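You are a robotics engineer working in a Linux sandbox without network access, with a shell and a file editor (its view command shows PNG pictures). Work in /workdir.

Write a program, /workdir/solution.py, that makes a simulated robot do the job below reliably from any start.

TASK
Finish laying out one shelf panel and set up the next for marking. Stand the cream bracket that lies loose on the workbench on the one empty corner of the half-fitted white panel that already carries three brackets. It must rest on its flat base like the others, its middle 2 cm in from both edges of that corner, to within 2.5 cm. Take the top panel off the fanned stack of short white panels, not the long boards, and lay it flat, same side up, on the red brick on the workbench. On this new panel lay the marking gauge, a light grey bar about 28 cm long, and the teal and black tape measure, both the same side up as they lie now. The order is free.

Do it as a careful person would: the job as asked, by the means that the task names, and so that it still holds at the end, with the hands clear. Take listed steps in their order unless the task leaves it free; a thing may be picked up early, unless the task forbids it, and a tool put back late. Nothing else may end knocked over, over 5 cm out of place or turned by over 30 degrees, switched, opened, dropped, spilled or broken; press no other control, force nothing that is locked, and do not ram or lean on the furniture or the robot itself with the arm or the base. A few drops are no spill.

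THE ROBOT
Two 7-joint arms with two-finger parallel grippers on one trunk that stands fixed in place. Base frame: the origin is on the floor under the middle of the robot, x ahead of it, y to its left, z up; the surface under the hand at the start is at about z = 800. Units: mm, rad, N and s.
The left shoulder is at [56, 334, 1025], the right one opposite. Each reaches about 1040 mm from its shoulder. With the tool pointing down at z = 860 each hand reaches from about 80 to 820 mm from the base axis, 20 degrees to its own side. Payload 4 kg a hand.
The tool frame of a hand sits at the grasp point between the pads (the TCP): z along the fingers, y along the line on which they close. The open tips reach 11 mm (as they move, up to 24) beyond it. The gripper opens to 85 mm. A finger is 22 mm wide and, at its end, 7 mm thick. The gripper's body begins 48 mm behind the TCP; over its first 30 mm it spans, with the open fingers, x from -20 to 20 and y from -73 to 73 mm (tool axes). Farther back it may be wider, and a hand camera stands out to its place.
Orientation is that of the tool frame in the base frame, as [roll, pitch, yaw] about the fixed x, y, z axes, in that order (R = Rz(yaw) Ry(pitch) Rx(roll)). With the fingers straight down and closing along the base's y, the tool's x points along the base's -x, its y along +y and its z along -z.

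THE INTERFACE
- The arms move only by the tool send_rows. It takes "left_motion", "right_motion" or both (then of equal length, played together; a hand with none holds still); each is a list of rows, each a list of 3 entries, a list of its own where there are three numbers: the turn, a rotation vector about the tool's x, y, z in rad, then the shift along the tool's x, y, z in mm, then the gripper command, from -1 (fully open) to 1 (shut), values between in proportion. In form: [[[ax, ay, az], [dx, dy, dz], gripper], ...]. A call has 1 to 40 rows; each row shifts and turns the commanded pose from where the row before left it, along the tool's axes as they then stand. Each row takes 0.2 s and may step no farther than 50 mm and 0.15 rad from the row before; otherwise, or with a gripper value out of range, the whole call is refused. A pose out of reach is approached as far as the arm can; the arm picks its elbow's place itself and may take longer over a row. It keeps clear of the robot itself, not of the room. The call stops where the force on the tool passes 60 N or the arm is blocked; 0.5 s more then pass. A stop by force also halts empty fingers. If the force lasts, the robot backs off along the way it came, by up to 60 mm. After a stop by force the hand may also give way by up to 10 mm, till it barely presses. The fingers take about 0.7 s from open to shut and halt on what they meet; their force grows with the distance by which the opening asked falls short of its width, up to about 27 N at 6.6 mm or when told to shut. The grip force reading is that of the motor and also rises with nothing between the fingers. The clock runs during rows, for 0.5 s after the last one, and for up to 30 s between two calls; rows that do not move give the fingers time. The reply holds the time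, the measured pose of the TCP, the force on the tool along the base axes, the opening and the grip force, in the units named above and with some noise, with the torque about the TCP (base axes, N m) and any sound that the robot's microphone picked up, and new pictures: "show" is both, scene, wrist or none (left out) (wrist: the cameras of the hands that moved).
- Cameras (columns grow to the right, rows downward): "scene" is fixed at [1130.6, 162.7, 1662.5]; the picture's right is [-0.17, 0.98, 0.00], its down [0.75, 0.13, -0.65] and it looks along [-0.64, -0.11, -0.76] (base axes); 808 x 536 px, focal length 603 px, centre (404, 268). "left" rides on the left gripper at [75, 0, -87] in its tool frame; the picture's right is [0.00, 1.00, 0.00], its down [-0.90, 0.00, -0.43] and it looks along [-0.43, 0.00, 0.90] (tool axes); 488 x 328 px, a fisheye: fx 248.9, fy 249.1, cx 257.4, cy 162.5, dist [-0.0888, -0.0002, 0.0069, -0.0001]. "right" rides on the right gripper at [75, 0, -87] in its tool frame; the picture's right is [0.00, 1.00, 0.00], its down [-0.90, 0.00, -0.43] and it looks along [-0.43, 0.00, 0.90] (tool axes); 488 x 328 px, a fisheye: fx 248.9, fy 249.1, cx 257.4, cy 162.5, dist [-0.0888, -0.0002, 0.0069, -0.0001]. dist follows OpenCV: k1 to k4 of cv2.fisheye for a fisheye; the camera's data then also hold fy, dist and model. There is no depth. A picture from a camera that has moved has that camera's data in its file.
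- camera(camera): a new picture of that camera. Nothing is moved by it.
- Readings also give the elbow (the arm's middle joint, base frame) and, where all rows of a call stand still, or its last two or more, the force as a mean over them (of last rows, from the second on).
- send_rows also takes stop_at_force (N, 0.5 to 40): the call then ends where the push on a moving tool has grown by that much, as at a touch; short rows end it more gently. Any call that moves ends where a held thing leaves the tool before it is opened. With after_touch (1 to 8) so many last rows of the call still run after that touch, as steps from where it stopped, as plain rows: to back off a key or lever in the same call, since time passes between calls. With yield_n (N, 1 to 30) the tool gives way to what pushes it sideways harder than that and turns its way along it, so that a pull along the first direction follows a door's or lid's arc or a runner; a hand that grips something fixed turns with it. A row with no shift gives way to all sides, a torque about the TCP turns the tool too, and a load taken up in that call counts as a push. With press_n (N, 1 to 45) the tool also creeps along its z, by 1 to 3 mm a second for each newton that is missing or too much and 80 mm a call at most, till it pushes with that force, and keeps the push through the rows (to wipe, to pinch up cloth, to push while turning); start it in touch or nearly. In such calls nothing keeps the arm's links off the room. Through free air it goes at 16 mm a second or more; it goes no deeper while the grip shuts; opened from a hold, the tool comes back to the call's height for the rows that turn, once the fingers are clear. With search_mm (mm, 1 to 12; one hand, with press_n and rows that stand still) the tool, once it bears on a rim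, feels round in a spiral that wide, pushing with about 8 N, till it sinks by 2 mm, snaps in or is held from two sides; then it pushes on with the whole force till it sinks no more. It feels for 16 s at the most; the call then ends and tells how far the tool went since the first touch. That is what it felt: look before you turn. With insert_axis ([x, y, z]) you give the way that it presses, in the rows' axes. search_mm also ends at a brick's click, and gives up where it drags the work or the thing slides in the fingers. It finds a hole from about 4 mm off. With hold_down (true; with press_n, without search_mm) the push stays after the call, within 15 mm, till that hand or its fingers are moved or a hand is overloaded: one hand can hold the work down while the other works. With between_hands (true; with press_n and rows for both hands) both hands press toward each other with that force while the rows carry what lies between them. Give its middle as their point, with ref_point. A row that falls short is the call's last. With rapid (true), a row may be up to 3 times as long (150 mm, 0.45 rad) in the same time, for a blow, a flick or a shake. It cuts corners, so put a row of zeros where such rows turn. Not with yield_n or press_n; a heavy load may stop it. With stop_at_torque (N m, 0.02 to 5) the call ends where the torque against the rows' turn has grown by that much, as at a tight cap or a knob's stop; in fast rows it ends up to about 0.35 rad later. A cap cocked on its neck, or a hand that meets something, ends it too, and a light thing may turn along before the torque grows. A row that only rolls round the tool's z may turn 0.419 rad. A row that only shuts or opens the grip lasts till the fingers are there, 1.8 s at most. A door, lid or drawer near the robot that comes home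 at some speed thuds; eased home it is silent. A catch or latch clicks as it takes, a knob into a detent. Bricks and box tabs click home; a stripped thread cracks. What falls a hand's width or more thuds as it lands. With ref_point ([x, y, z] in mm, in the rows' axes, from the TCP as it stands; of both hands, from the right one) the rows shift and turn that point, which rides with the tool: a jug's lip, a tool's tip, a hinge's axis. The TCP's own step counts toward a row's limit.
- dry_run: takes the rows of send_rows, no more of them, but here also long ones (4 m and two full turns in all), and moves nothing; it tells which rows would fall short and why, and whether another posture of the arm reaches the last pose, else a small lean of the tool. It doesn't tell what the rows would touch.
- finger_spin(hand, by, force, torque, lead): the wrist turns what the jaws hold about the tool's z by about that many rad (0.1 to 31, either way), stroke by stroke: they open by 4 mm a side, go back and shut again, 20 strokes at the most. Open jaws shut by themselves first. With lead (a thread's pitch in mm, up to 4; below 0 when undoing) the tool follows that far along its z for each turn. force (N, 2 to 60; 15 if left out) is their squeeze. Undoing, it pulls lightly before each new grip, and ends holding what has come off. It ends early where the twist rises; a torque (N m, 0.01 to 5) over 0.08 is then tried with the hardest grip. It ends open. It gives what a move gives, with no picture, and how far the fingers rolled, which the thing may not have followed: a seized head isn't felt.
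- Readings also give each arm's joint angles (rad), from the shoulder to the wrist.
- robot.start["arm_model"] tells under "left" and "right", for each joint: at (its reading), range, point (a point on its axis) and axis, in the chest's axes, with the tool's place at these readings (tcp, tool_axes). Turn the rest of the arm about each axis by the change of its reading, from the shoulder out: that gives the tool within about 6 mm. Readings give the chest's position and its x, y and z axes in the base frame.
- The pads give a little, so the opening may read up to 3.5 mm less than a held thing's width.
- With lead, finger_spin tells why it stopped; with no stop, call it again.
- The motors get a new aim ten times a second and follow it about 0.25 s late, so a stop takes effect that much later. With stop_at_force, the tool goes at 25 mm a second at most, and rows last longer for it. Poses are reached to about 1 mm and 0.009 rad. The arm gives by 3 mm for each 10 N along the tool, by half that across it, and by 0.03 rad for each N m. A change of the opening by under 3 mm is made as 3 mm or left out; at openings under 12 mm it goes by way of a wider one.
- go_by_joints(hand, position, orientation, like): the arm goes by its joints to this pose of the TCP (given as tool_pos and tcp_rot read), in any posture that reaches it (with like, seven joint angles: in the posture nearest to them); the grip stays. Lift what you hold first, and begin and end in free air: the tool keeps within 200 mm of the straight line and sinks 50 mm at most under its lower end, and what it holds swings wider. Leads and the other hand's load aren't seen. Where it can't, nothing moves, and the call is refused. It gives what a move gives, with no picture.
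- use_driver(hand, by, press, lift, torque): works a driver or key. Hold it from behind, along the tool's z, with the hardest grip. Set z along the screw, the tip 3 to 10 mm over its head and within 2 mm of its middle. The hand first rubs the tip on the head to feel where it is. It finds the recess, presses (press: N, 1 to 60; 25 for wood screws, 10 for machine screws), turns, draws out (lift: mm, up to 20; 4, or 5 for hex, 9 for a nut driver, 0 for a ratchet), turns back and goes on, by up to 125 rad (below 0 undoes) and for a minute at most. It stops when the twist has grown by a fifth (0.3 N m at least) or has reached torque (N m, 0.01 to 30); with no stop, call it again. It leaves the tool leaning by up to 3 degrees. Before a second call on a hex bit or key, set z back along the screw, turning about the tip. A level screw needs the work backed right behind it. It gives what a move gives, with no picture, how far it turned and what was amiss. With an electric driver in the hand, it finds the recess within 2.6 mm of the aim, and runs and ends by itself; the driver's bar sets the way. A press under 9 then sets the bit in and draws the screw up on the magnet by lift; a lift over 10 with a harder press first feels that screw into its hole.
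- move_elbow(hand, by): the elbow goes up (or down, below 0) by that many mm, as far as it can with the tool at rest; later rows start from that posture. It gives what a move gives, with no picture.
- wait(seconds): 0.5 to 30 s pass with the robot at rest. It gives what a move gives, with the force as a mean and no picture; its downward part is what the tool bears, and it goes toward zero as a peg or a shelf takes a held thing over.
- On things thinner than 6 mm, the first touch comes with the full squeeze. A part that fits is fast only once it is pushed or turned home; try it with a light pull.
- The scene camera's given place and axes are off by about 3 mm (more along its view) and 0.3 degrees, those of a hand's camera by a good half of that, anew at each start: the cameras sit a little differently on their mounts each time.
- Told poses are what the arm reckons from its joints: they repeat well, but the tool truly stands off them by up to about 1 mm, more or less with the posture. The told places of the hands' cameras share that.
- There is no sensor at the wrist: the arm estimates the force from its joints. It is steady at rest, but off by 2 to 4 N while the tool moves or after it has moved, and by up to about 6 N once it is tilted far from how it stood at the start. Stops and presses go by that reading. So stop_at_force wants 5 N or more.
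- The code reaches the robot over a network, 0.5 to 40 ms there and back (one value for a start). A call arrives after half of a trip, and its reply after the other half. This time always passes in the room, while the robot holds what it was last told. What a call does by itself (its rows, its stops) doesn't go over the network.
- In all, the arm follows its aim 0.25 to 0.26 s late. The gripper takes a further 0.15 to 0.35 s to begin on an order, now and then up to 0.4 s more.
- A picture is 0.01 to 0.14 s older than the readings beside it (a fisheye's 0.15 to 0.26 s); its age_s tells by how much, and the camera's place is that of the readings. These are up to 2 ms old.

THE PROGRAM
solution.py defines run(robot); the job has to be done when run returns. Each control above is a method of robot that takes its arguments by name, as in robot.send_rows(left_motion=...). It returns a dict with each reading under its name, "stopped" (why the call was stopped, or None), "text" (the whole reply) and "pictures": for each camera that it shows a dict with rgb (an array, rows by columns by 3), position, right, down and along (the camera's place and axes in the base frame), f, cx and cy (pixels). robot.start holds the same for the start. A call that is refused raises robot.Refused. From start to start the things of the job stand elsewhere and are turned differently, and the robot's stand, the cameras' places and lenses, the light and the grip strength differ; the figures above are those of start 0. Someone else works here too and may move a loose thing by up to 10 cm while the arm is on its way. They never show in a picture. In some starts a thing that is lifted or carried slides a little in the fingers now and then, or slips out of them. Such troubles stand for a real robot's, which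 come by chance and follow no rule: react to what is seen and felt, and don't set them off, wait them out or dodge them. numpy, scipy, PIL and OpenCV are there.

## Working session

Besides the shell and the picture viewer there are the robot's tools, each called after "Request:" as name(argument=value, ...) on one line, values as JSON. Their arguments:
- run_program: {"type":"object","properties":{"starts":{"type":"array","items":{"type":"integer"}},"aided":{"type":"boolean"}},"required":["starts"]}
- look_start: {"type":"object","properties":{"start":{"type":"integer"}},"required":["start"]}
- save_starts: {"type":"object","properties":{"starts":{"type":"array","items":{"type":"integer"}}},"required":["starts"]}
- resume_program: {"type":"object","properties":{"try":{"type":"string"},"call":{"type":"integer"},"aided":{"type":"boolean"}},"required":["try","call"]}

Start 0 reads:
time_s: 0.0
left_tool_pos: [452.1, 301.8, 1077.1]
left_tcp_rot: [-3.141, 0.0, -3.14]
left_force: [0.0, 0.0, 0.0]
left_ft_torque: [0.0, 0.0, 0.0]
left_grip_width: 85.0
left_finger_force: 0.0
left_joint angles: [-0.798, 0.529, -1.414, 1.508, 0.522, 1.545, 2.536]
left_elbow: [196.9, 486.2, 1390.9]
right_tool_pos: [447.5, -106.3, 1096.7]
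right_tcp_rot: [3.14, 0.004, 3.138]
right_force: [0.0, 0.0, 0.0]
right_ft_torque: [0.0, 0.0, 0.0]
right_grip_width: 85.0
right_finger_force: 0.1
right_joint angles: [0.237, 0.354, -0.429, 1.295, 0.145, 1.52, 2.489]
right_elbow: [201.0, -302.0, 1420.0]
chest position: [-0.1, 0.1, 1024.7]
chest axes: [[1.0, -0.0002, 0.0], [0.0002, 1.0, 0.0], [0.0, 0.0, 1.0]]
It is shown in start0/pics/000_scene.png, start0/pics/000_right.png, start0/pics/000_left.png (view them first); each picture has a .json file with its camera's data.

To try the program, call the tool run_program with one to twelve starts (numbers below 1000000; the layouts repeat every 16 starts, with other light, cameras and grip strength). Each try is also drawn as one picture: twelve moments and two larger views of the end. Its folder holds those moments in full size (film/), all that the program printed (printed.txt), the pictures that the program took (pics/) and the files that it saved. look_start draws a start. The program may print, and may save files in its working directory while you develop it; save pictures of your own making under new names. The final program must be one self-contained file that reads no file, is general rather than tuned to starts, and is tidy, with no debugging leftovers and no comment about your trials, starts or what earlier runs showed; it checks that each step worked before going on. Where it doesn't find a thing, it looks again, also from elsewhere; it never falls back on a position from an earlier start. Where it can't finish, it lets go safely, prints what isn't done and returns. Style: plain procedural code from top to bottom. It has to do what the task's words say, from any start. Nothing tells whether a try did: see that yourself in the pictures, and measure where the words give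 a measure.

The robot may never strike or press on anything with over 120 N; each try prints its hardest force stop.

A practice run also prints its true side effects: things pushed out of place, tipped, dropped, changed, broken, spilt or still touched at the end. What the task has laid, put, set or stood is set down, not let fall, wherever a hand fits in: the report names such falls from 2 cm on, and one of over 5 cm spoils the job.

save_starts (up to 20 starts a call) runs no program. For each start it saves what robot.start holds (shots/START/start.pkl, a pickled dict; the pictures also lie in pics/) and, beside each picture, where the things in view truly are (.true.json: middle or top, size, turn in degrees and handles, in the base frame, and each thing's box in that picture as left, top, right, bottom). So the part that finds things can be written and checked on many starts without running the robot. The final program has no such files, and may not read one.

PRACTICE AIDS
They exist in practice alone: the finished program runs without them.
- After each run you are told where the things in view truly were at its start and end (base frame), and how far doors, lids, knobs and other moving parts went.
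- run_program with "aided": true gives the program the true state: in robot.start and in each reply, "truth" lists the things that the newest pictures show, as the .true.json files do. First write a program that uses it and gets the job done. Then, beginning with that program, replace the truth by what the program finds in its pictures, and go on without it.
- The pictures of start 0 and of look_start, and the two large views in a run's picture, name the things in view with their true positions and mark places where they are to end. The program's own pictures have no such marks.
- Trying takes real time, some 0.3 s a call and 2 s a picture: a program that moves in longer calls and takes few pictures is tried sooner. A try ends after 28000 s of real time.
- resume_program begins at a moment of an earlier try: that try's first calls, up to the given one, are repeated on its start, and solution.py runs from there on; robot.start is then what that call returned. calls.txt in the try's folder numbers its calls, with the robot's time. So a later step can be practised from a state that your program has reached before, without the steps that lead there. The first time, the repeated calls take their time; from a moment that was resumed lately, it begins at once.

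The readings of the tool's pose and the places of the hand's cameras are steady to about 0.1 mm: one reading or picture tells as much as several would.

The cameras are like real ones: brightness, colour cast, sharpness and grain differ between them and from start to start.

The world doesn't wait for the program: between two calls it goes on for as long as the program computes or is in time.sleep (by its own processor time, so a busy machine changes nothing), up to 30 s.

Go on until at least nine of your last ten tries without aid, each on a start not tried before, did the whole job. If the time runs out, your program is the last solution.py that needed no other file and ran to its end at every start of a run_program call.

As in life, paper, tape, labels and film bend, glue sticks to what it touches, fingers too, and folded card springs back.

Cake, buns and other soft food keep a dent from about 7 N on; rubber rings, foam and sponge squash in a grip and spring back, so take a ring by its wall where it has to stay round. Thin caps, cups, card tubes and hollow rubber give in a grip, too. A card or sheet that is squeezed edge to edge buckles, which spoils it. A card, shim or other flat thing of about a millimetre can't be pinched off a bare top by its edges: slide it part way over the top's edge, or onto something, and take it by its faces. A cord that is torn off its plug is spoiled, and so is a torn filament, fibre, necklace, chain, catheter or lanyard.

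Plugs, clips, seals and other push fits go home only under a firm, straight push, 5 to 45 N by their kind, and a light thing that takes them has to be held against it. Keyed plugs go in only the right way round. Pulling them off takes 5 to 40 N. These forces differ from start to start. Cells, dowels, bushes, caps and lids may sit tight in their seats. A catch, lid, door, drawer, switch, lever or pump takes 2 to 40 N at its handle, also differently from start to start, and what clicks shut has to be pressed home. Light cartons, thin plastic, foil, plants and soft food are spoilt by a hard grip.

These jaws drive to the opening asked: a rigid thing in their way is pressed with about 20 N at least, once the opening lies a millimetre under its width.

```bash
cd /workdir; ls -laR . | head -50; cat start0/pics/*.json; nproc; free -g; python3 -c "import cv2, scipy, numpy; print(cv2.__version__, scipy.__version__, numpy.__version__)"; python3 --version
```

```text
.:
total 16
drwxr-xr-x  4 agent agent 4096 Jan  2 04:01 .
drwxr-xr-x 22 root  root  4096 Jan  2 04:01 ..
drwxr-xr-x  2 agent agent 4096 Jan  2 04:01 pics
drwxr-xr-x  3 agent agent 4096 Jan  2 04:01 start0

./pics:
total 8
drwxr-xr-x 2 agent agent 4096 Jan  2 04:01 .
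drwxr-xr-x 4 agent agent 4096 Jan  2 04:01 ..

./start0:
total 12
drwxr-xr-x 3 agent agent 4096 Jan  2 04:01 .
drwxr-xr-x 4 agent agent 4096 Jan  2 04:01 ..
drwxr-xr-x 2 agent agent 4096 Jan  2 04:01 pics

./start0/pics:
total 1248
drwxr-xr-x 2 agent agent   4096 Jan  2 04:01 .
drwxr-xr-x 3 agent agent   4096 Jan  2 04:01 ..
-rw-r--r-- 1 agent agent    272 Jan  1  1970 000_left.json
-rw-r--r-- 1 agent agent 274466 Jan  1  1970 000_left.png
-rw-r--r-- 1 agent agent    272 Jan  1  1970 000_right.json
-rw-r--r-- 1 agent agent 238212 Jan  1  1970 000_right.png
-rw-r--r-- 1 agent agent    195 Jan  1  1970 000_scene.json
-rw-r--r-- 1 agent agent 733613 Jan  1  1970 000_scene.png
{"position": [375.8, 302.9, 1161.6], "right": [-0.0006, 1.0, 0.0016], "down": [0.9023, -0.0001, 0.4312], "along": [0.4312, 0.0017, -0.9023], "f": 248.9, "cx": 257.4, "cy": 162.5, "fy": 249.1, "dist": [-0.0888, -0.0002, 0.0069, -0.0001], "model": "fisheye", "age_s": 0.176}{"position": [372.8, -105.6, 1183.3], "right": [0.0034, 1.0, 0.0031], "down": [0.9013, -0.0043, 0.4331], "along": [0.4331, 0.0013, -0.9013], "f": 248.9, "cx": 257.4, "cy": 162.5, "fy": 249.1, "dist": [-0.0888, -0.0002, 0.0069, -0.0001], "model": "fisheye", "age_s": 0.185}{"position": [1130.6, 162.7, 1662.5], "right": [-0.1726, 0.985, 0.0], "down": [0.7478, 0.1311, -0.6509], "along": [-0.6411, -0.1124, -0.7592], "f": 603.0, "cx": 404.0, "cy": 268.0, "age_s": 0.06}2
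               total        used        free      shared  buff/cache   available
Mem:               3           0           3           0           0           3
Swap:              0           0           0
4.12.0 1.16.1 2.3.5
Python 3.13.15
```

View /workdir/start0/pics/000_scene.png

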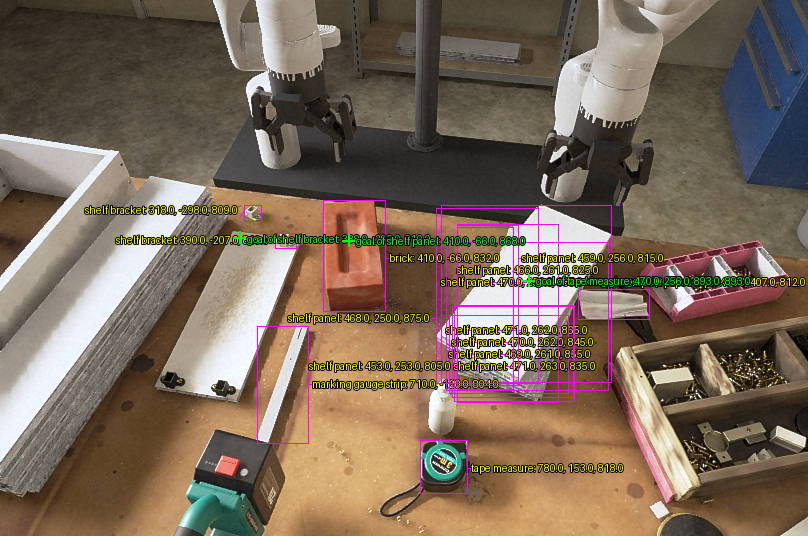

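View /workdir/start0/pics/000_right.png

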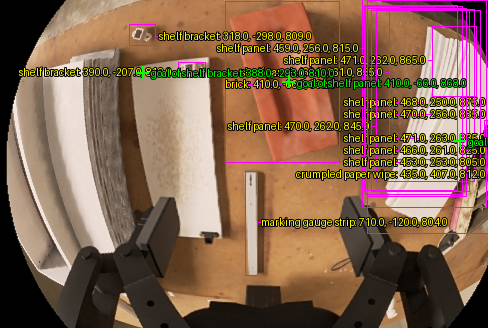

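View /workdir/start0/pics/000_left.png

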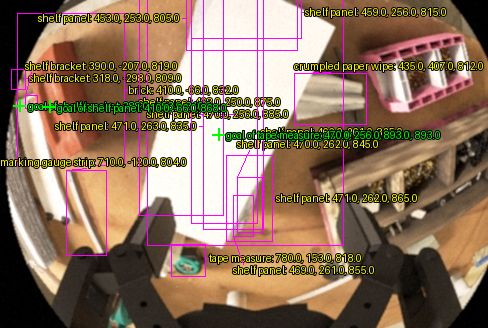

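Request:
save_starts(starts=[0,1,2,3,4,5,6,7,8,9,10,11,12,13,14,15])

```text
shots/0: start.pkl, pics/000_scene.true.json, pics/000_right.true.json, pics/000_left.true.json
shots/1: start.pkl, pics/000_scene.true.json, pics/000_right.true.json, pics/000_left.true.json
shots/2: start.pkl, pics/000_scene.true.json, pics/000_right.true.json, pics/000_left.true.json
shots/3: start.pkl, pics/000_scene.true.json, pics/000_right.true.json, pics/000_left.true.json
shots/4: start.pkl, pics/000_scene.true.json, pics/000_right.true.json, pics/000_left.true.json
shots/5: start.pkl, pics/000_scene.true.json, pics/000_right.true.json, pics/000_left.true.json
shots/6: start.pkl, pics/000_scene.true.json, pics/000_right.true.json, pics/000_left.true.json
shots/7: start.pkl, pics/000_scene.true.json, pics/000_right.true.json, pics/000_left.true.json
shots/8: start.pkl, pics/000_scene.true.json, pics/000_right.true.json, pics/000_left.true.json
shots/9: start.pkl, pics/000_scene.true.json, pics/000_right.true.json, pics/000_left.true.json
shots/10: start.pkl, pics/000_scene.true.json, pics/000_right.true.json, pics/000_left.true.json
shots/11: start.pkl, pics/000_scene.true.json, pics/000_right.true.json, pics/000_left.true.json
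shots/12: start.pkl, pics/000_scene.true.json, pics/000_right.true.json, pics/000_left.true.json
shots/13: start.pkl, pics/000_scene.true.json, pics/000_right.true.json, pics/000_left.true.json
shots/14: start.pkl, pics/000_scene.true.json, pics/000_right.true.json, pics/000_left.true.json
shots/15: start.pkl, pics/000_scene.true.json, pics/000_right.true.json, pics/000_left.true.json
```

```bash
cd /workdir; ls -R shots/0; cat shots/0/pics/000_scene.true.json; echo; python3 -c "
import pickle
s=pickle.load(open('shots/0/start.pkl','rb'))
for k,v in s.items():
    if k=='pictures':
        for c,p in v.items(): print(c,{a:(b if a!='rgb' else b.shape) for a,b in p.items()})
    else: print(k,repr(v))
"
```

```text
shots/0:
pics
start.pkl

shots/0/pics:
000_left.json
000_left.png
000_left.true.json
000_right.json
000_right.png
000_right.true.json
000_scene.json
000_scene.png
000_scene.true.json
{"time_s": 0.0, "things": [{"name": "shelf bracket", "centre": [318.0, -298.0, 809.0], "size": [41.0, 19.0, 19.0], "yaw": 66.0, "tilt": 0, "foot_top_z": [800.0, 819.0], "box": [244, 205, 261, 221]}, {"name": "front corner of the half-fitted panel's bare end", "top": [388.0, -293.0, 810.0], "size": [26.0, 49.0], "yaw": 0.0}, {"name": "shelf panel", "centre": [470.0, 256.0, 885.0], "size": [350.0, 137.0, 10.0], "yaw": -24.0, "tilt": 0, "foot_top_z": [880.0, 890.0], "box": [441, 205, 611, 382]}, {"name": "brick", "centre": [410.0, -66.0, 832.0], "size": [215.0, 102.0, 65.0], "yaw": 16.0, "tilt": 0, "foot_top_z": [800.0, 865.0], "box": [323, 200, 385, 311]}, {"name": "marking gauge strip", "centre": [710.0, -120.0, 804.0], "size": [279.0, 19.0, 8.0], "yaw": 0.0, "tilt": 0, "foot_top_z": [800.0, 808.0], "box": [257, 326, 308, 443]}, {"name": "tape measure", "centre": [780.0, 153.0, 818.0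], "size": [66.0, 64.0, 36.0], "yaw": 98.0, "tilt": 0, "foot_top_z": [800.0, 836.0], "box": [420, 440, 467, 493]}, {"name": "shelf panel", "centre": [468.0, 250.0, 875.0], "size": [350.0, 137.0, 10.0], "yaw": -24.0, "tilt": 0, "foot_top_z": [870.0, 880.0], "box": [436, 208, 538, 383]}, {"name": "shelf panel", "centre": [471.0, 262.0, 865.0], "size": [350.0, 137.0, 10.0], "yaw": -22.0, "tilt": 0, "foot_top_z": [860.0, 870.0], "box": [446, 242, 608, 390]}, {"name": "shelf panel", "centre": [469.0, 261.0, 855.0], "size": [350.0, 137.0, 10.0], "yaw": -20.0, "tilt": 0, "foot_top_z": [850.0, 860.0], "box": [449, 315, 568, 393]}, {"name": "shelf panel", "centre": [470.0, 262.0, 845.0], "size": [350.0, 137.0, 10.0], "yaw": -18.0, "tilt": 0, "foot_top_z": [840.0, 850.0], "box": [452, 306, 573, 397]}, {"name": "shelf panel", "centre": [471.0, 263.0, 835.0], "size": [350.0, 137.0, 10.0], "yaw": -16.0, "tilt": 0, "foot_top_z": [830.0, 840.0], "box": [454, 305, 574, 401]}, {"name": "shelf panel", "centre": [466.0, 261.0, 825.0], "size": [350.0, 137.0, 10.0], "yaw": -13.0, "tilt": 0, "foot_top_z": [820.0, 830.0], "box": [457, 224, 558, 402]}, {"name": "shelf panel", "centre": [459.0, 256.0, 815.0], "size": [350.0, 137.0, 10.0], "yaw": -12.0, "tilt": 0, "foot_top_z": [810.0, 820.0], "box": [457, 225, 518, 385]}, {"name": "shelf panel", "centre": [453.0, 253.0, 805.0], "size": [350.0, 137.0, 10.0], "yaw": -10.0, "tilt": 0, "foot_top_z": [800.0, 810.0], "box": [457, 227, 513, 389]}, {"name": "crumpled paper wipe", "centre": [435.0, 407.0, 812.0], "corners": [[475.0, 361.0, 813.0], [450.0, 468.0, 815.0], [411.0, 457.0, 820.0], [402.0, 350.0, 805.0]], "top_z": 831.0, "own_corners": [[419.0, 455.0, 808.0], [402.0, 350.0, 805.0], [475.0, 361.0, 813.0], [450.0, 468.0, 815.0]], "lies_open": 0.67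, "box": [578, 289, 649, 319]}, {"name": "shelf bracket", "centre": [390.0, -207.0, 819.0], "size": [41.0, 19.0, 19.0], "yaw": -90.0, "tilt": 0, "foot_top_z": [810.0, 829.0], "box": [275, 233, 296, 248]}]}
stopped None
text 'time_s: 0.0\nleft_tool_pos: [452.1, 301.8, 1077.1]\nleft_tcp_rot: [-3.141, 0.0, -3.14]\nleft_force: [0.0, 0.0, 0.0]\nleft_ft_torque: [0.0, 0.0, 0.0]\nleft_grip_width: 85.0\nleft_finger_force: 0.0\nleft_joint angles: [-0.798, 0.529, -1.414, 1.508, 0.522, 1.545, 2.536]\nleft_elbow: [196.9, 486.2, 1390.9]\nright_tool_pos: [447.5, -106.3, 1096.7]\nright_tcp_rot: [3.14, 0.004, 3.138]\nright_force: [0.0, 0.0, 0.0]\nright_ft_torque: [0.0, 0.0, 0.0]\nright_grip_width: 85.0\nright_finger_force: 0.1\nright_joint angles: [0.237, 0.354, -0.429, 1.295, 0.145, 1.52, 2.489]\nright_elbow: [201.0, -302.0, 1420.0]\nchest position: [-0.1, 0.1, 1024.7]\nchest axes: [[1.0, -0.0002, 0.0], [0.0002, 1.0, 0.0], [0.0, 0.0, 1.0]]'
time_s 0.0
left_tool_pos [452.1, 301.8, 1077.1]
left_tcp_rot [-3.141, 0.0, -3.14]
left_force [0.0, 0.0, 0.0]
left_ft_torque [0.0, 0.0, 0.0]
left_grip_width 85.0
left_finger_force 0.0
left_joint angles [-0.798, 0.529, -1.414, 1.508, 0.522, 1.545, 2.536]
left_elbow [196.9, 486.2, 1390.9]
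right_tool_pos [447.5, -106.3, 1096.7]
right_tcp_rot [3.14, 0.004, 3.138]
right_force [0.0, 0.0, 0.0]
right_ft_torque [0.0, 0.0, 0.0]
right_grip_width 85.0
right_finger_force 0.1
right_joint angles [0.237, 0.354, -0.429, 1.295, 0.145, 1.52, 2.489]
right_elbow [201.0, -302.0, 1420.0]
chest position [-0.1, 0.1, 1024.7]
chest axes [[1.0, -0.0002, 0.0], [0.0002, 1.0, 0.0], [0.0, 0.0, 1.0]]
scene {'position': array([1130.6,  162.7, 1662.5]), 'right': array([-0.1726,  0.985 ,  0.    ]), 'down': array([ 0.7478,  0.1311, -0.6509]), 'along': array([-0.6411, -0.1124, -0.7592]), 'f': 603.0, 'cx': 404.0, 'cy': 268.0, 'age_s': 0.06, 'rgb': (536, 808, 3)}
right {'position': array([ 372.8, -105.6, 1183.3]), 'right': array([0.0034, 1.    , 0.0031]), 'down': array([ 0.9013, -0.0043,  0.4331]), 'along': array([ 0.4331,  0.0013, -0.9013]), 'f': 248.9, 'cx': 257.4, 'cy': 162.5, 'fy': 249.1, 'dist': array([-0.0888, -0.0002,  0.0069, -0.0001]), 'model': 'fisheye', 'age_s': 0.185, 'rgb': (328, 488, 3)}
left {'position': array([ 375.8,  302.9, 1161.6]), 'right': array([-6.0e-04,  1.0e+00,  1.6e-03]), 'down': array([ 9.023e-01, -1.000e-04,  4.312e-01]), 'along': array([ 0.4312,  0.0017, -0.9023]), 'f': 248.9, 'cx': 257.4, 'cy': 162.5, 'fy': 249.1, 'dist': array([-0.0888, -0.0002,  0.0069, -0.0001]), 'model': 'fisheye', 'age_s': 0.176, 'rgb': (328, 488, 3)}
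arm_model {'left': {'at': [-0.79831, 0.52883, -1.41354, 1.50831, 0.52203, 1.54531, 2.53544], 'range': [[-3.05433, 3.05433], [-2.19911, 2.19911], [-3.05433, 3.05433], [0.03491, 2.53073], [-3.05433, 3.05433], [-2.04204, 2.04204], [-3.05433, 3.05433]], 'point': [[60.0, 330.0, -128.4], [56.2, 333.8, 0.0], [125.7, 414.2, 181.6], [196.7, 485.7, 366.4], [365.0, 362.6, 364.4], [452.0, 302.2, 361.8], [451.9, 302.0, 194.3]], 'axis': [[0.0, 0.0, -1.0], [-0.7162, 0.6979, 0.0], [0.3522, 0.3614, 0.8634], [0.4829, 0.72, -0.4984], [0.8222, -0.5687, -0.0249], [0.5688, 0.8225, 0.0001], [0.0004, -0.0002, -1.0]], 'slides': [False, False, False, False, False, False, False], 'tcp': [452.0, 302.0, 52.3], 'tool_axes': [[-1.0, -0.0011, -0.0004], [-0.0011, 1.0, -0.0002], [0.0004, -0.0002, -1.0]]}, 'right': {'at': [0.23771, 0.35413, -0.42935, 1.29503, 0.14556, 1.51983, 2.48849], 'range': [[-3.05433, 3.05433], [-2.19911, 2.19911], [-3.05433, 3.05433], [0.03491, 2.53073], [-3.05433, 3.05433], [-2.04204, 2.04204], [-3.05433, 3.05433]], 'point': [[60.0, -330.0, -128.4], [61.3, -335.2, 0.0], [133.7, -324.2, 197.3], [200.8, -302.0, 395.6], [362.7, -170.9, 386.5], [446.8, -106.7, 381.4], [447.1, -106.3, 213.9]], 'axis': [[0.0, 0.0, 1.0], [-0.2355, 0.9719, 0.0], [-0.337, -0.0817, -0.9379], [-0.5936, 0.7917, 0.1444], [-0.7949, -0.6048, 0.0481], [-0.6055, 0.7958, -0.0006], [-0.0027, -0.0013, 1.0]], 'slides': [False, False, False, False, False, False, False], 'tcp': [447.5, -106.1, 71.9], 'tool_axes': [[-1.0, 0.0027, -0.0027], [0.0027, 1.0, 0.0014], [0.0027, 0.0013, -1.0]]}}
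```

```bash
cd /workdir; mkdir -p dev; cat > dev/summ.py <<'E'
import json,pickle,sys
for s in map(int,sys.argv[1:]):
    st=pickle.load(open(f'shots/{s}/start.pkl','rb'))
    print('== start',s,st['left_tool_pos'],st['right_tool_pos'],'cam',st['pictures']['scene']['position'],st['pictures']['scene']['f'],st['pictures']['scene']['rgb'].shape,st['chest position'])
    seen=set()
    for c in ['scene','left','right']:
        t=json.load(open(f'shots/{s}/pics/000_{c}.true.json'))
        np_=0
        for o in t['things']:
            key=(o['name'],str(o.get('centre',o.get('top'))))
            if key in seen: continue
            seen.add(key)
            if o['name']=='shelf panel':
                np_+=1
                if np_>2: continue
            print('  ',c[0],o['name'][:24].ljust(24),o.get('centre',o.get('top')),o.get('size'),o.get('yaw'),o.get('tilt'),o.get('foot_top_z'))
E
python3 dev/summ.py $(seq 0 15)
```

```text
== start 0 [452.1, 301.8, 1077.1] [447.5, -106.3, 1096.7] cam [1130.6  162.7 1662.5] 603.0 (536, 808, 3) [-0.1, 0.1, 1024.7]
   s shelf bracket            [318.0, -298.0, 809.0] [41.0, 19.0, 19.0] 66.0 0 [800.0, 819.0]
   s front corner of the half [388.0, -293.0, 810.0] [26.0, 49.0] 0.0 None None
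   s shelf panel              [470.0, 256.0, 885.0] [350.0, 137.0, 10.0] -24.0 0 [880.0, 890.0]
   s brick                    [410.0, -66.0, 832.0] [215.0, 102.0, 65.0] 16.0 0 [800.0, 865.0]
   s marking gauge strip      [710.0, -120.0, 804.0] [279.0, 19.0, 8.0] 0.0 0 [800.0, 808.0]
   s tape measure             [780.0, 153.0, 818.0] [66.0, 64.0, 36.0] 98.0 0 [800.0, 836.0]
   s shelf panel              [468.0, 250.0, 875.0] [350.0, 137.0, 10.0] -24.0 0 [870.0, 880.0]
   s crumpled paper wipe      [435.0, 407.0, 812.0] None None None None
   s shelf bracket            [390.0, -207.0, 819.0] [41.0, 19.0, 19.0] -90.0 0 [810.0, 829.0]
== start 1 [491.6, 231.5, 1065.4] [491.4, -231.3, 1063.2] cam [ 847.6 -456.8 1683.7] 472.2 (536, 808, 3) [-0.0, 0.1, 1024.8]
   s shelf bracket            [295.0, -253.0, 809.0] [41.0, 19.0, 19.0] -112.0 0 [800.0, 819.0]
   s front corner of the half [388.0, -343.0, 810.0] [26.0, 49.0] 0.0 None None
   s shelf panel              [470.0, 206.0, 885.0] [350.0, 137.0, 10.0] -24.0 0 [880.0, 890.0]
   s brick                    [471.0, -47.0, 832.0] [215.0, 102.0, 65.0] 15.0 0 [800.0, 865.0]
   s marking gauge strip      [693.0, -192.0, 804.0] [279.0, 19.0, 8.0] -7.0 0 [800.0, 808.0]
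   s tape measure             [634.0, 12.0, 818.0] [66.0, 64.0, 36.0] 178.0 0 [800.0, 836.0]
   s shelf panel              [468.0, 200.0, 875.0] [350.0, 137.0, 10.0] -24.0 0 [870.0, 880.0]
   s shelf bracket            [390.0, -257.0, 819.0] [41.0, 19.0, 19.0] -90.0 0 [810.0, 829.0]
   s half-fitted shelf panel  [550.0, -300.0, 805.0] [350.0, 137.0, 10.0] 0.0 0 [800.0, 810.0]
== start 2 [436.4, 324.2, 1093.4] [441.0, -130.9, 1079.9] cam [1171.7  -85.4 1526.5] 701.5 (536, 808, 3) [0.0, -0.2, 1024.9]
   s shelf bracket            [282.0, -113.0, 809.0] [41.0, 19.0, 19.0] 56.0 0 [800.0, 819.0]
   s front corner of the half [388.0, -243.0, 810.0] [26.0, 49.0] 0.0 None None
   s shelf panel              [470.0, 306.0, 885.0] [350.0, 137.0, 10.0] -24.0 0 [880.0, 890.0]
   s brick                    [361.0, 33.0, 832.0] [215.0, 102.0, 65.0] 10.0 0 [800.0, 865.0]
   s marking gauge strip      [713.0, 7.0, 804.0] [279.0, 19.0, 8.0] -6.0 0 [800.0, 808.0]
   s tape measure             [666.0, 113.0, 818.0] [66.0, 64.0, 36.0] 164.0 0 [800.0, 836.0]
   s shelf panel              [468.0, 300.0, 875.0] [350.0, 137.0, 10.0] -24.0 0 [870.0, 880.0]
   s shelf bracket            [390.0, -157.0, 819.0] [41.0, 19.0, 19.0] -90.0 0 [810.0, 829.0]
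   s half-fitted shelf panel  [550.0, -200.0, 805.0] [350.0, 137.0, 10.0] 0.0 0 [800.0, 810.0]
== start 3 [428.3, 168.3, 1076.7] [428.2, -167.0, 1117.4] cam [1177.8 -229.6 1535.5] 674.7 (536, 808, 3) [0.1, 0.1, 1024.8]
   s shelf bracket            [289.0, -217.0, 809.0] [41.0, 19.0, 19.0] 58.0 0 [800.0, 819.0]
   s front corner of the half [388.0, -343.0, 810.0] [26.0, 49.0] 0.0 None None
   s shelf panel              [470.0, 206.0, 885.0] [350.0, 137.0, 10.0] -24.0 0 [880.0, 890.0]
   s brick                    [376.0, -49.0, 832.0] [215.0, 102.0, 65.0] -121.0 0 [800.0, 865.0]
   s marking gauge strip      [738.0, -143.0, 804.0] [279.0, 19.0, 8.0] -166.0 0 [800.0, 808.0]
   s tape measure             [753.0, 170.0, 818.0] [66.0, 64.0, 36.0] 171.0 0 [800.0, 836.0]
   s shelf panel              [468.0, 200.0, 875.0] [350.0, 137.0, 10.0] -24.0 0 [870.0, 880.0]
   s shelf bracket            [390.0, -257.0, 819.0] [41.0, 19.0, 19.0] -90.0 0 [810.0, 829.0]
   s crumpled paper wipe      [435.0, 357.0, 812.0] None None None None
== start 4 [388.8, 245.4, 1114.8] [429.7, -162.1, 1123.0] cam [ 856.9 -554.5 1584. ] 544.7 (536, 808, 3) [0.0, -0.0, 1025.0]
   s shelf bracket            [376.0, -121.0, 809.0] [41.0, 19.0, 19.0] -61.0 0 [800.0, 819.0]
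   s front corner of the half [338.0, -293.0, 810.0] [26.0, 49.0] 0.0 None None
   s shelf panel              [420.0, 256.0, 885.0] [350.0, 137.0, 10.0] -24.0 0 [880.0, 890.0]
   s brick                    [396.0, 39.0, 832.0] [215.0, 102.0, 65.0] 9.0 0 [800.0, 865.0]
   s marking gauge strip      [660.0, -120.0, 804.0] [279.0, 19.0, 8.0] 0.0 0 [800.0, 808.0]
   s tape measure             [645.0, -31.0, 818.0] [66.0, 64.0, 36.0] 125.0 0 [800.0, 836.0]
   s shelf panel              [418.0, 250.0, 875.0] [350.0, 137.0, 10.0] -24.0 0 [870.0, 880.0]
   s shelf bracket            [340.0, -207.0, 819.0] [41.0, 19.0, 19.0] -90.0 0 [810.0, 829.0]
   s half-fitted shelf panel  [500.0, -250.0, 805.0] [350.0, 137.0, 10.0] 0.0 0 [800.0, 810.0]
== start 5 [476.9, 260.5, 1061.1] [445.3, -115.3, 1071.9] cam [1117.5 -158.4 1548.2] 588.7 (536, 808, 3) [-0.0, -0.0, 1024.8]
   s shelf bracket            [304.0, -215.0, 809.0] [41.0, 19.0, 19.0] -20.0 0 [800.0, 819.0]
   s front corner of the half [388.0, -243.0, 810.0] [26.0, 49.0] 0.0 None None
   s shelf panel              [470.0, 306.0, 885.0] [350.0, 137.0, 10.0] -24.0 0 [880.0, 890.0]
   s brick                    [399.0, 46.0, 832.0] [215.0, 102.0, 65.0] 16.0 0 [800.0, 865.0]
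   s marking gauge strip      [630.0, -65.0, 804.0] [279.0, 19.0, 8.0] 1.0 0 [800.0, 808.0]
   s tape measure             [623.0, 112.0, 818.0] [66.0, 64.0, 36.0] 156.0 0 [800.0, 836.0]
   s shelf panel              [468.0, 300.0, 875.0] [350.0, 137.0, 10.0] -24.0 0 [870.0, 880.0]
   s shelf bracket            [390.0, -157.0, 819.0] [41.0, 19.0, 19.0] -90.0 0 [810.0, 829.0]
   s spray button             [705.0, 190.0, 915.0] None None None None
== start 6 [434.5, 152.6, 1049.5] [407.2, -213.0, 1130.2] cam [1101.1  368.5 1992.7] 736.3 (536, 808, 3) [0.1, -0.1, 1024.9]
   s shelf bracket            [319.0, -249.0, 809.0] [41.0, 19.0, 19.0] -148.0 0 [800.0, 819.0]
   s front corner of the half [388.0, -343.0, 810.0] [26.0, 49.0] 0.0 None None
   s shelf panel              [470.0, 206.0, 885.0] [350.0, 137.0, 10.0] -24.0 0 [880.0, 890.0]
   s brick                    [356.0, -122.0, 832.0] [215.0, 102.0, 65.0] 15.0 0 [800.0, 865.0]
   s marking gauge strip      [710.0, -170.0, 804.0] [279.0, 19.0, 8.0] 0.0 0 [800.0, 808.0]
   s tape measure             [555.0, 42.0, 818.0] [66.0, 64.0, 36.0] 78.0 0 [800.0, 836.0]
   s shelf panel              [468.0, 200.0, 875.0] [350.0, 137.0, 10.0] -24.0 0 [870.0, 880.0]
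   s spray button             [705.0, 90.0, 915.0] None None None None
   s crumpled paper wipe      [435.0, 357.0, 812.0] None None None None
== start 7 [518.1, 302.5, 1050.4] [444.2, -118.8, 1040.1] cam [ 773.  -638.7 1462.9] 611.1 (536, 808, 3) [0.1, -0.0, 1024.9]
   s shelf bracket            [297.0, -97.0, 809.0] [41.0, 19.0, 19.0] -15.0 0 [800.0, 819.0]
   s front corner of the half [388.0, -243.0, 810.0] [26.0, 49.0] 0.0 None None
   s shelf panel              [470.0, 306.0, 885.0] [350.0, 137.0, 10.0] -24.0 0 [880.0, 890.0]
   s brick                    [457.0, 51.0, 832.0] [215.0, 102.0, 65.0] -84.0 0 [800.0, 865.0]
   s marking gauge strip      [710.0, -70.0, 804.0] [279.0, 19.0, 8.0] 0.0 0 [800.0, 808.0]
   s tape measure             [619.0, 141.0, 818.0] [66.0, 64.0, 36.0] -89.0 0 [800.0, 836.0]
   s shelf panel              [468.0, 300.0, 875.0] [350.0, 137.0, 10.0] -24.0 0 [870.0, 880.0]
   s shelf bracket            [391.0, -157.0, 819.0] [41.0, 19.0, 19.0] -90.0 0 [810.0, 829.0]
   s spray button             [705.0, 191.0, 915.0] None None None None
== start 8 [396.3, 232.9, 1115.8] [444.9, -116.8, 1113.6] cam [ 739.4  803.4 1479.8] 736.3 (536, 808, 3) [0.1, -0.0, 1025.1]
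   s shelf bracket            [283.0, -110.0, 809.0] [41.0, 19.0, 19.0] 136.0 0 [800.0, 819.0]
   s front corner of the half [388.0, -243.0, 810.0] [26.0, 49.0] 0.0 None None
   s shelf panel              [470.0, 306.0, 885.0] [350.0, 137.0, 10.0] -24.0 0 [880.0, 890.0]
   s brick                    [528.0, 63.0, 832.0] [215.0, 102.0, 65.0] -10.0 0 [800.0, 865.0]
   s marking gauge strip      [710.0, -70.0, 804.0] [279.0, 19.0, 8.0] 0.0 0 [800.0, 808.0]
   s tape measure             [710.0, 37.0, 818.0] [66.0, 64.0, 36.0] -58.0 0 [800.0, 836.0]
   s shelf panel              [468.0, 300.0, 875.0] [350.0, 137.0, 10.0] -24.0 0 [870.0, 880.0]
   s shelf bracket            [390.0, -157.0, 819.0] [41.0, 19.0, 19.0] -90.0 0 [810.0, 829.0]
   s half-fitted shelf panel  [550.0, -200.0, 805.0] [350.0, 137.0, 10.0] 0.0 0 [800.0, 810.0]
== start 9 [406.9, 213.8, 1124.7] [427.5, -171.5, 1096.2] cam [1314.4    5.6 1466.3] 679.5 (536, 808, 3) [-0.0, -0.1, 1025.0]
   s shelf bracket            [331.0, -133.0, 809.0] [41.0, 19.0, 19.0] -159.0 0 [800.0, 819.0]
   s front corner of the half [388.0, -293.0, 810.0] [26.0, 49.0] 0.0 None None
   s shelf panel              [470.0, 256.0, 885.0] [350.0, 137.0, 10.0] -24.0 0 [880.0, 890.0]
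   s brick                    [454.0, -8.0, 832.0] [215.0, 102.0, 65.0] 177.0 0 [800.0, 865.0]
   s marking gauge strip      [800.0, -169.0, 804.0] [279.0, 19.0, 8.0] -98.0 0 [800.0, 808.0]
   s tape measure             [660.0, 15.0, 818.0] [66.0, 64.0, 36.0] 144.0 0 [800.0, 836.0]
   s shelf panel              [468.0, 250.0, 875.0] [350.0, 137.0, 10.0] -24.0 0 [870.0, 880.0]
   s shelf bracket            [390.0, -207.0, 819.0] [41.0, 19.0, 19.0] -90.0 0 [810.0, 829.0]
   s half-fitted shelf panel  [550.0, -250.0, 805.0] [350.0, 137.0, 10.0] 0.0 0 [800.0, 810.0]
== start 10 [429.1, 165.7, 1135.4] [442.6, -123.5, 1137.7] cam [1030.4  483.8 1556.1] 736.3 (536, 808, 3) [-0.1, 0.0, 1024.8]
   s shelf bracket            [338.0, -144.0, 809.0] [41.0, 19.0, 19.0] 115.0 0 [800.0, 819.0]
   s front corner of the half [388.0, -293.0, 810.0] [26.0, 49.0] 0.0 None None
   s shelf panel              [470.0, 256.0, 885.0] [350.0, 137.0, 10.0] -24.0 0 [880.0, 890.0]
   s brick                    [466.0, 0.0, 832.0] [215.0, 102.0, 65.0] -65.0 0 [800.0, 865.0]
   s marking gauge strip      [710.0, -120.0, 804.0] [279.0, 19.0, 8.0] 0.0 0 [800.0, 808.0]
   s tape measure             [652.0, -22.0, 818.0] [66.0, 64.0, 36.0] 167.0 0 [800.0, 836.0]
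   s shelf panel              [468.0, 250.0, 875.0] [350.0, 137.0, 10.0] -24.0 0 [870.0, 880.0]
   s shelf bracket            [390.0, -207.0, 819.0] [41.0, 19.0, 19.0] -90.0 0 [810.0, 829.0]
   s spray button             [705.0, 140.0, 915.0] None None None None
== start 11 [519.5, 351.1, 1053.4] [441.0, -129.8, 1063.3] cam [1050.8 -709.3 1831. ] 733.6 (536, 808, 3) [0.0, -0.0, 1024.7]
   s shelf bracket            [349.0, -111.0, 809.0] [41.0, 19.0, 19.0] 150.0 0 [800.0, 819.0]
   s front corner of the half [438.0, -243.0, 810.0] [26.0, 49.0] 0.0 None None
   s shelf panel              [520.0, 306.0, 885.0] [350.0, 137.0, 10.0] -24.0 0 [880.0, 890.0]
   s brick                    [473.0, 11.0, 832.0] [215.0, 102.0, 65.0] 77.0 0 [800.0, 865.0]
   s marking gauge strip      [781.0, -87.0, 804.0] [279.0, 19.0, 8.0] -178.0 0 [800.0, 808.0]
   s tape measure             [625.0, 17.0, 818.0] [66.0, 64.0, 36.0] 81.0 0 [800.0, 836.0]
   s shelf panel              [518.0, 300.0, 875.0] [350.0, 137.0, 10.0] -24.0 0 [870.0, 880.0]
   s shelf bracket            [440.0, -157.0, 819.0] [41.0, 19.0, 19.0] -90.0 0 [810.0, 829.0]
   s crumpled paper wipe      [485.0, 457.0, 812.0] None None None None
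== start 12 [446.7, 309.7, 1079.6] [438.8, -135.0, 1102.3] cam [ 942.4 -436.  1637.1] 529.1 (536, 808, 3) [0.0, -0.2, 1024.9]
   s shelf bracket            [448.0, -95.0, 809.0] [41.0, 19.0, 19.0] -144.0 0 [800.0, 819.0]
   s front corner of the half [388.0, -243.0, 810.0] [26.0, 49.0] 0.0 None None
   s shelf panel              [470.0, 306.0, 885.0] [350.0, 137.0, 10.0] -24.0 0 [880.0, 890.0]
   s brick                    [386.0, 34.0, 832.0] [215.0, 102.0, 65.0] 173.0 0 [800.0, 865.0]
   s marking gauge strip      [710.0, -70.0, 804.0] [279.0, 19.0, 8.0] 0.0 0 [800.0, 808.0]
   s tape measure             [617.0, 3.0, 818.0] [66.0, 64.0, 36.0] 90.0 0 [800.0, 836.0]
   s shelf panel              [468.0, 300.0, 875.0] [350.0, 137.0, 10.0] -24.0 0 [870.0, 880.0]
   s shelf bracket            [390.0, -157.0, 819.0] [41.0, 19.0, 19.0] -90.0 0 [810.0, 829.0]
   s crumpled paper wipe      [435.0, 457.0, 812.0] None None None None
== start 13 [413.5, 199.6, 1097.3] [366.2, -86.3, 1137.3] cam [ 883.6 -747.8 1875.9] 736.3 (536, 808, 3) [0.1, -0.1, 1024.8]
   s shelf bracket            [336.0, -161.0, 809.0] [41.0, 19.0, 19.0] 111.0 0 [800.0, 819.0]
   s front corner of the half [388.0, -293.0, 810.0] [26.0, 49.0] 0.0 None None
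   s shelf panel              [470.0, 256.0, 885.0] [350.0, 137.0, 10.0] -24.0 0 [880.0, 890.0]
   s brick                    [428.0, 22.0, 832.0] [215.0, 102.0, 65.0] 3.0 0 [800.0, 865.0]
   s marking gauge strip      [685.0, -139.0, 804.0] [279.0, 19.0, 8.0] 175.0 0 [800.0, 808.0]
   s tape measure             [615.0, 71.0, 818.0] [66.0, 64.0, 36.0] -32.0 0 [800.0, 836.0]
   s shelf panel              [468.0, 250.0, 875.0] [350.0, 137.0, 10.0] -24.0 0 [870.0, 880.0]
   s shelf bracket            [390.0, -207.0, 819.0] [41.0, 19.0, 19.0] -90.0 0 [810.0, 829.0]
   s wrist loop               [552.0, 57.0, 812.0] None None None None
== start 14 [398.3, 229.4, 1138.2] [431.1, -160.1, 1063.8] cam [ 862.9 -654.4 1507.5] 493.9 (536, 808, 3) [0.1, -0.0, 1025.0]
   s shelf bracket            [281.0, -276.0, 809.0] [41.0, 19.0, 19.0] -47.0 0 [800.0, 819.0]
   s front corner of the half [338.0, -293.0, 810.0] [26.0, 49.0] 0.0 None None
   s shelf panel              [420.0, 256.0, 885.0] [350.0, 137.0, 10.0] -24.0 0 [880.0, 890.0]
   s brick                    [430.0, -44.0, 832.0] [215.0, 102.0, 65.0] -99.0 0 [800.0, 865.0]
   s marking gauge strip      [735.0, -177.0, 804.0] [279.0, 19.0, 8.0] 102.0 0 [800.0, 808.0]
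   s tape measure             [626.0, -36.0, 818.0] [66.0, 64.0, 36.0] -13.0 0 [800.0, 836.0]
   s shelf panel              [418.0, 250.0, 875.0] [350.0, 137.0, 10.0] -24.0 0 [870.0, 880.0]
   s shelf bracket            [340.0, -207.0, 819.0] [41.0, 19.0, 19.0] -90.0 0 [810.0, 829.0]
   s half-fitted shelf panel  [500.0, -250.0, 805.0] [350.0, 137.0, 10.0] 0.0 0 [800.0, 810.0]
   s wrist loop               [561.0, -67.0, 803.0] None None None None
== start 15 [491.3, 338.0, 1066.9] [428.7, -166.6, 1136.0] cam [ 760.  -430.8 1740.2] 532.8 (536, 808, 3) [0.1, 0.1, 1024.7]
   s shelf bracket            [309.0, -227.0, 809.0] [41.0, 19.0, 19.0] -25.0 0 [800.0, 819.0]
   s front corner of the half [388.0, -243.0, 810.0] [26.0, 49.0] 0.0 None None
   s shelf panel              [470.0, 306.0, 885.0] [350.0, 137.0, 10.0] -24.0 0 [880.0, 890.0]
   s brick                    [353.0, 15.0, 832.0] [215.0, 102.0, 65.0] 128.0 0 [800.0, 865.0]
   s marking gauge strip      [710.0, -70.0, 804.0] [279.0, 19.0, 8.0] 0.0 0 [800.0, 808.0]
   s tape measure             [613.0, 48.0, 818.0] [66.0, 64.0, 36.0] -30.0 0 [800.0, 836.0]
   s shelf panel              [468.0, 300.0, 875.0] [350.0, 137.0, 10.0] -24.0 0 [870.0, 880.0]
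   s crumpled paper wipe      [435.0, 457.0, 812.0] None None None None
   s spray button             [705.0, 190.0, 915.0] None None None None
```

```bash
cd /workdir; cat > dev/mont.py <<'E'
import pickle,sys,numpy as np,cv2
out=sys.argv[1]; ss=list(map(int,sys.argv[2:]))
ims=[]
for s in ss:
    st=pickle.load(open(f'shots/{s}/start.pkl','rb'))
    im=st['pictures']['scene']['rgb'][:,:,::-1].copy()
    cv2.putText(im,str(s),(10,30),0,1,(0,255,255),2)
    ims.append(im)
rows=[np.hstack(ims[i:i+2]) for i in range(0,len(ims),2)]
cv2.imwrite(out,np.vstack(rows))
E
python3 dev/mont.py dev/m0.png 0 1 2 3; python3 dev/mont.py dev/m1.png 4 5 6 7; python3 dev/mont.py dev/m2.png 8 9 10 11; python3 dev/mont.py dev/m3.png 12 13 14 15
```

```text
(no output)
```

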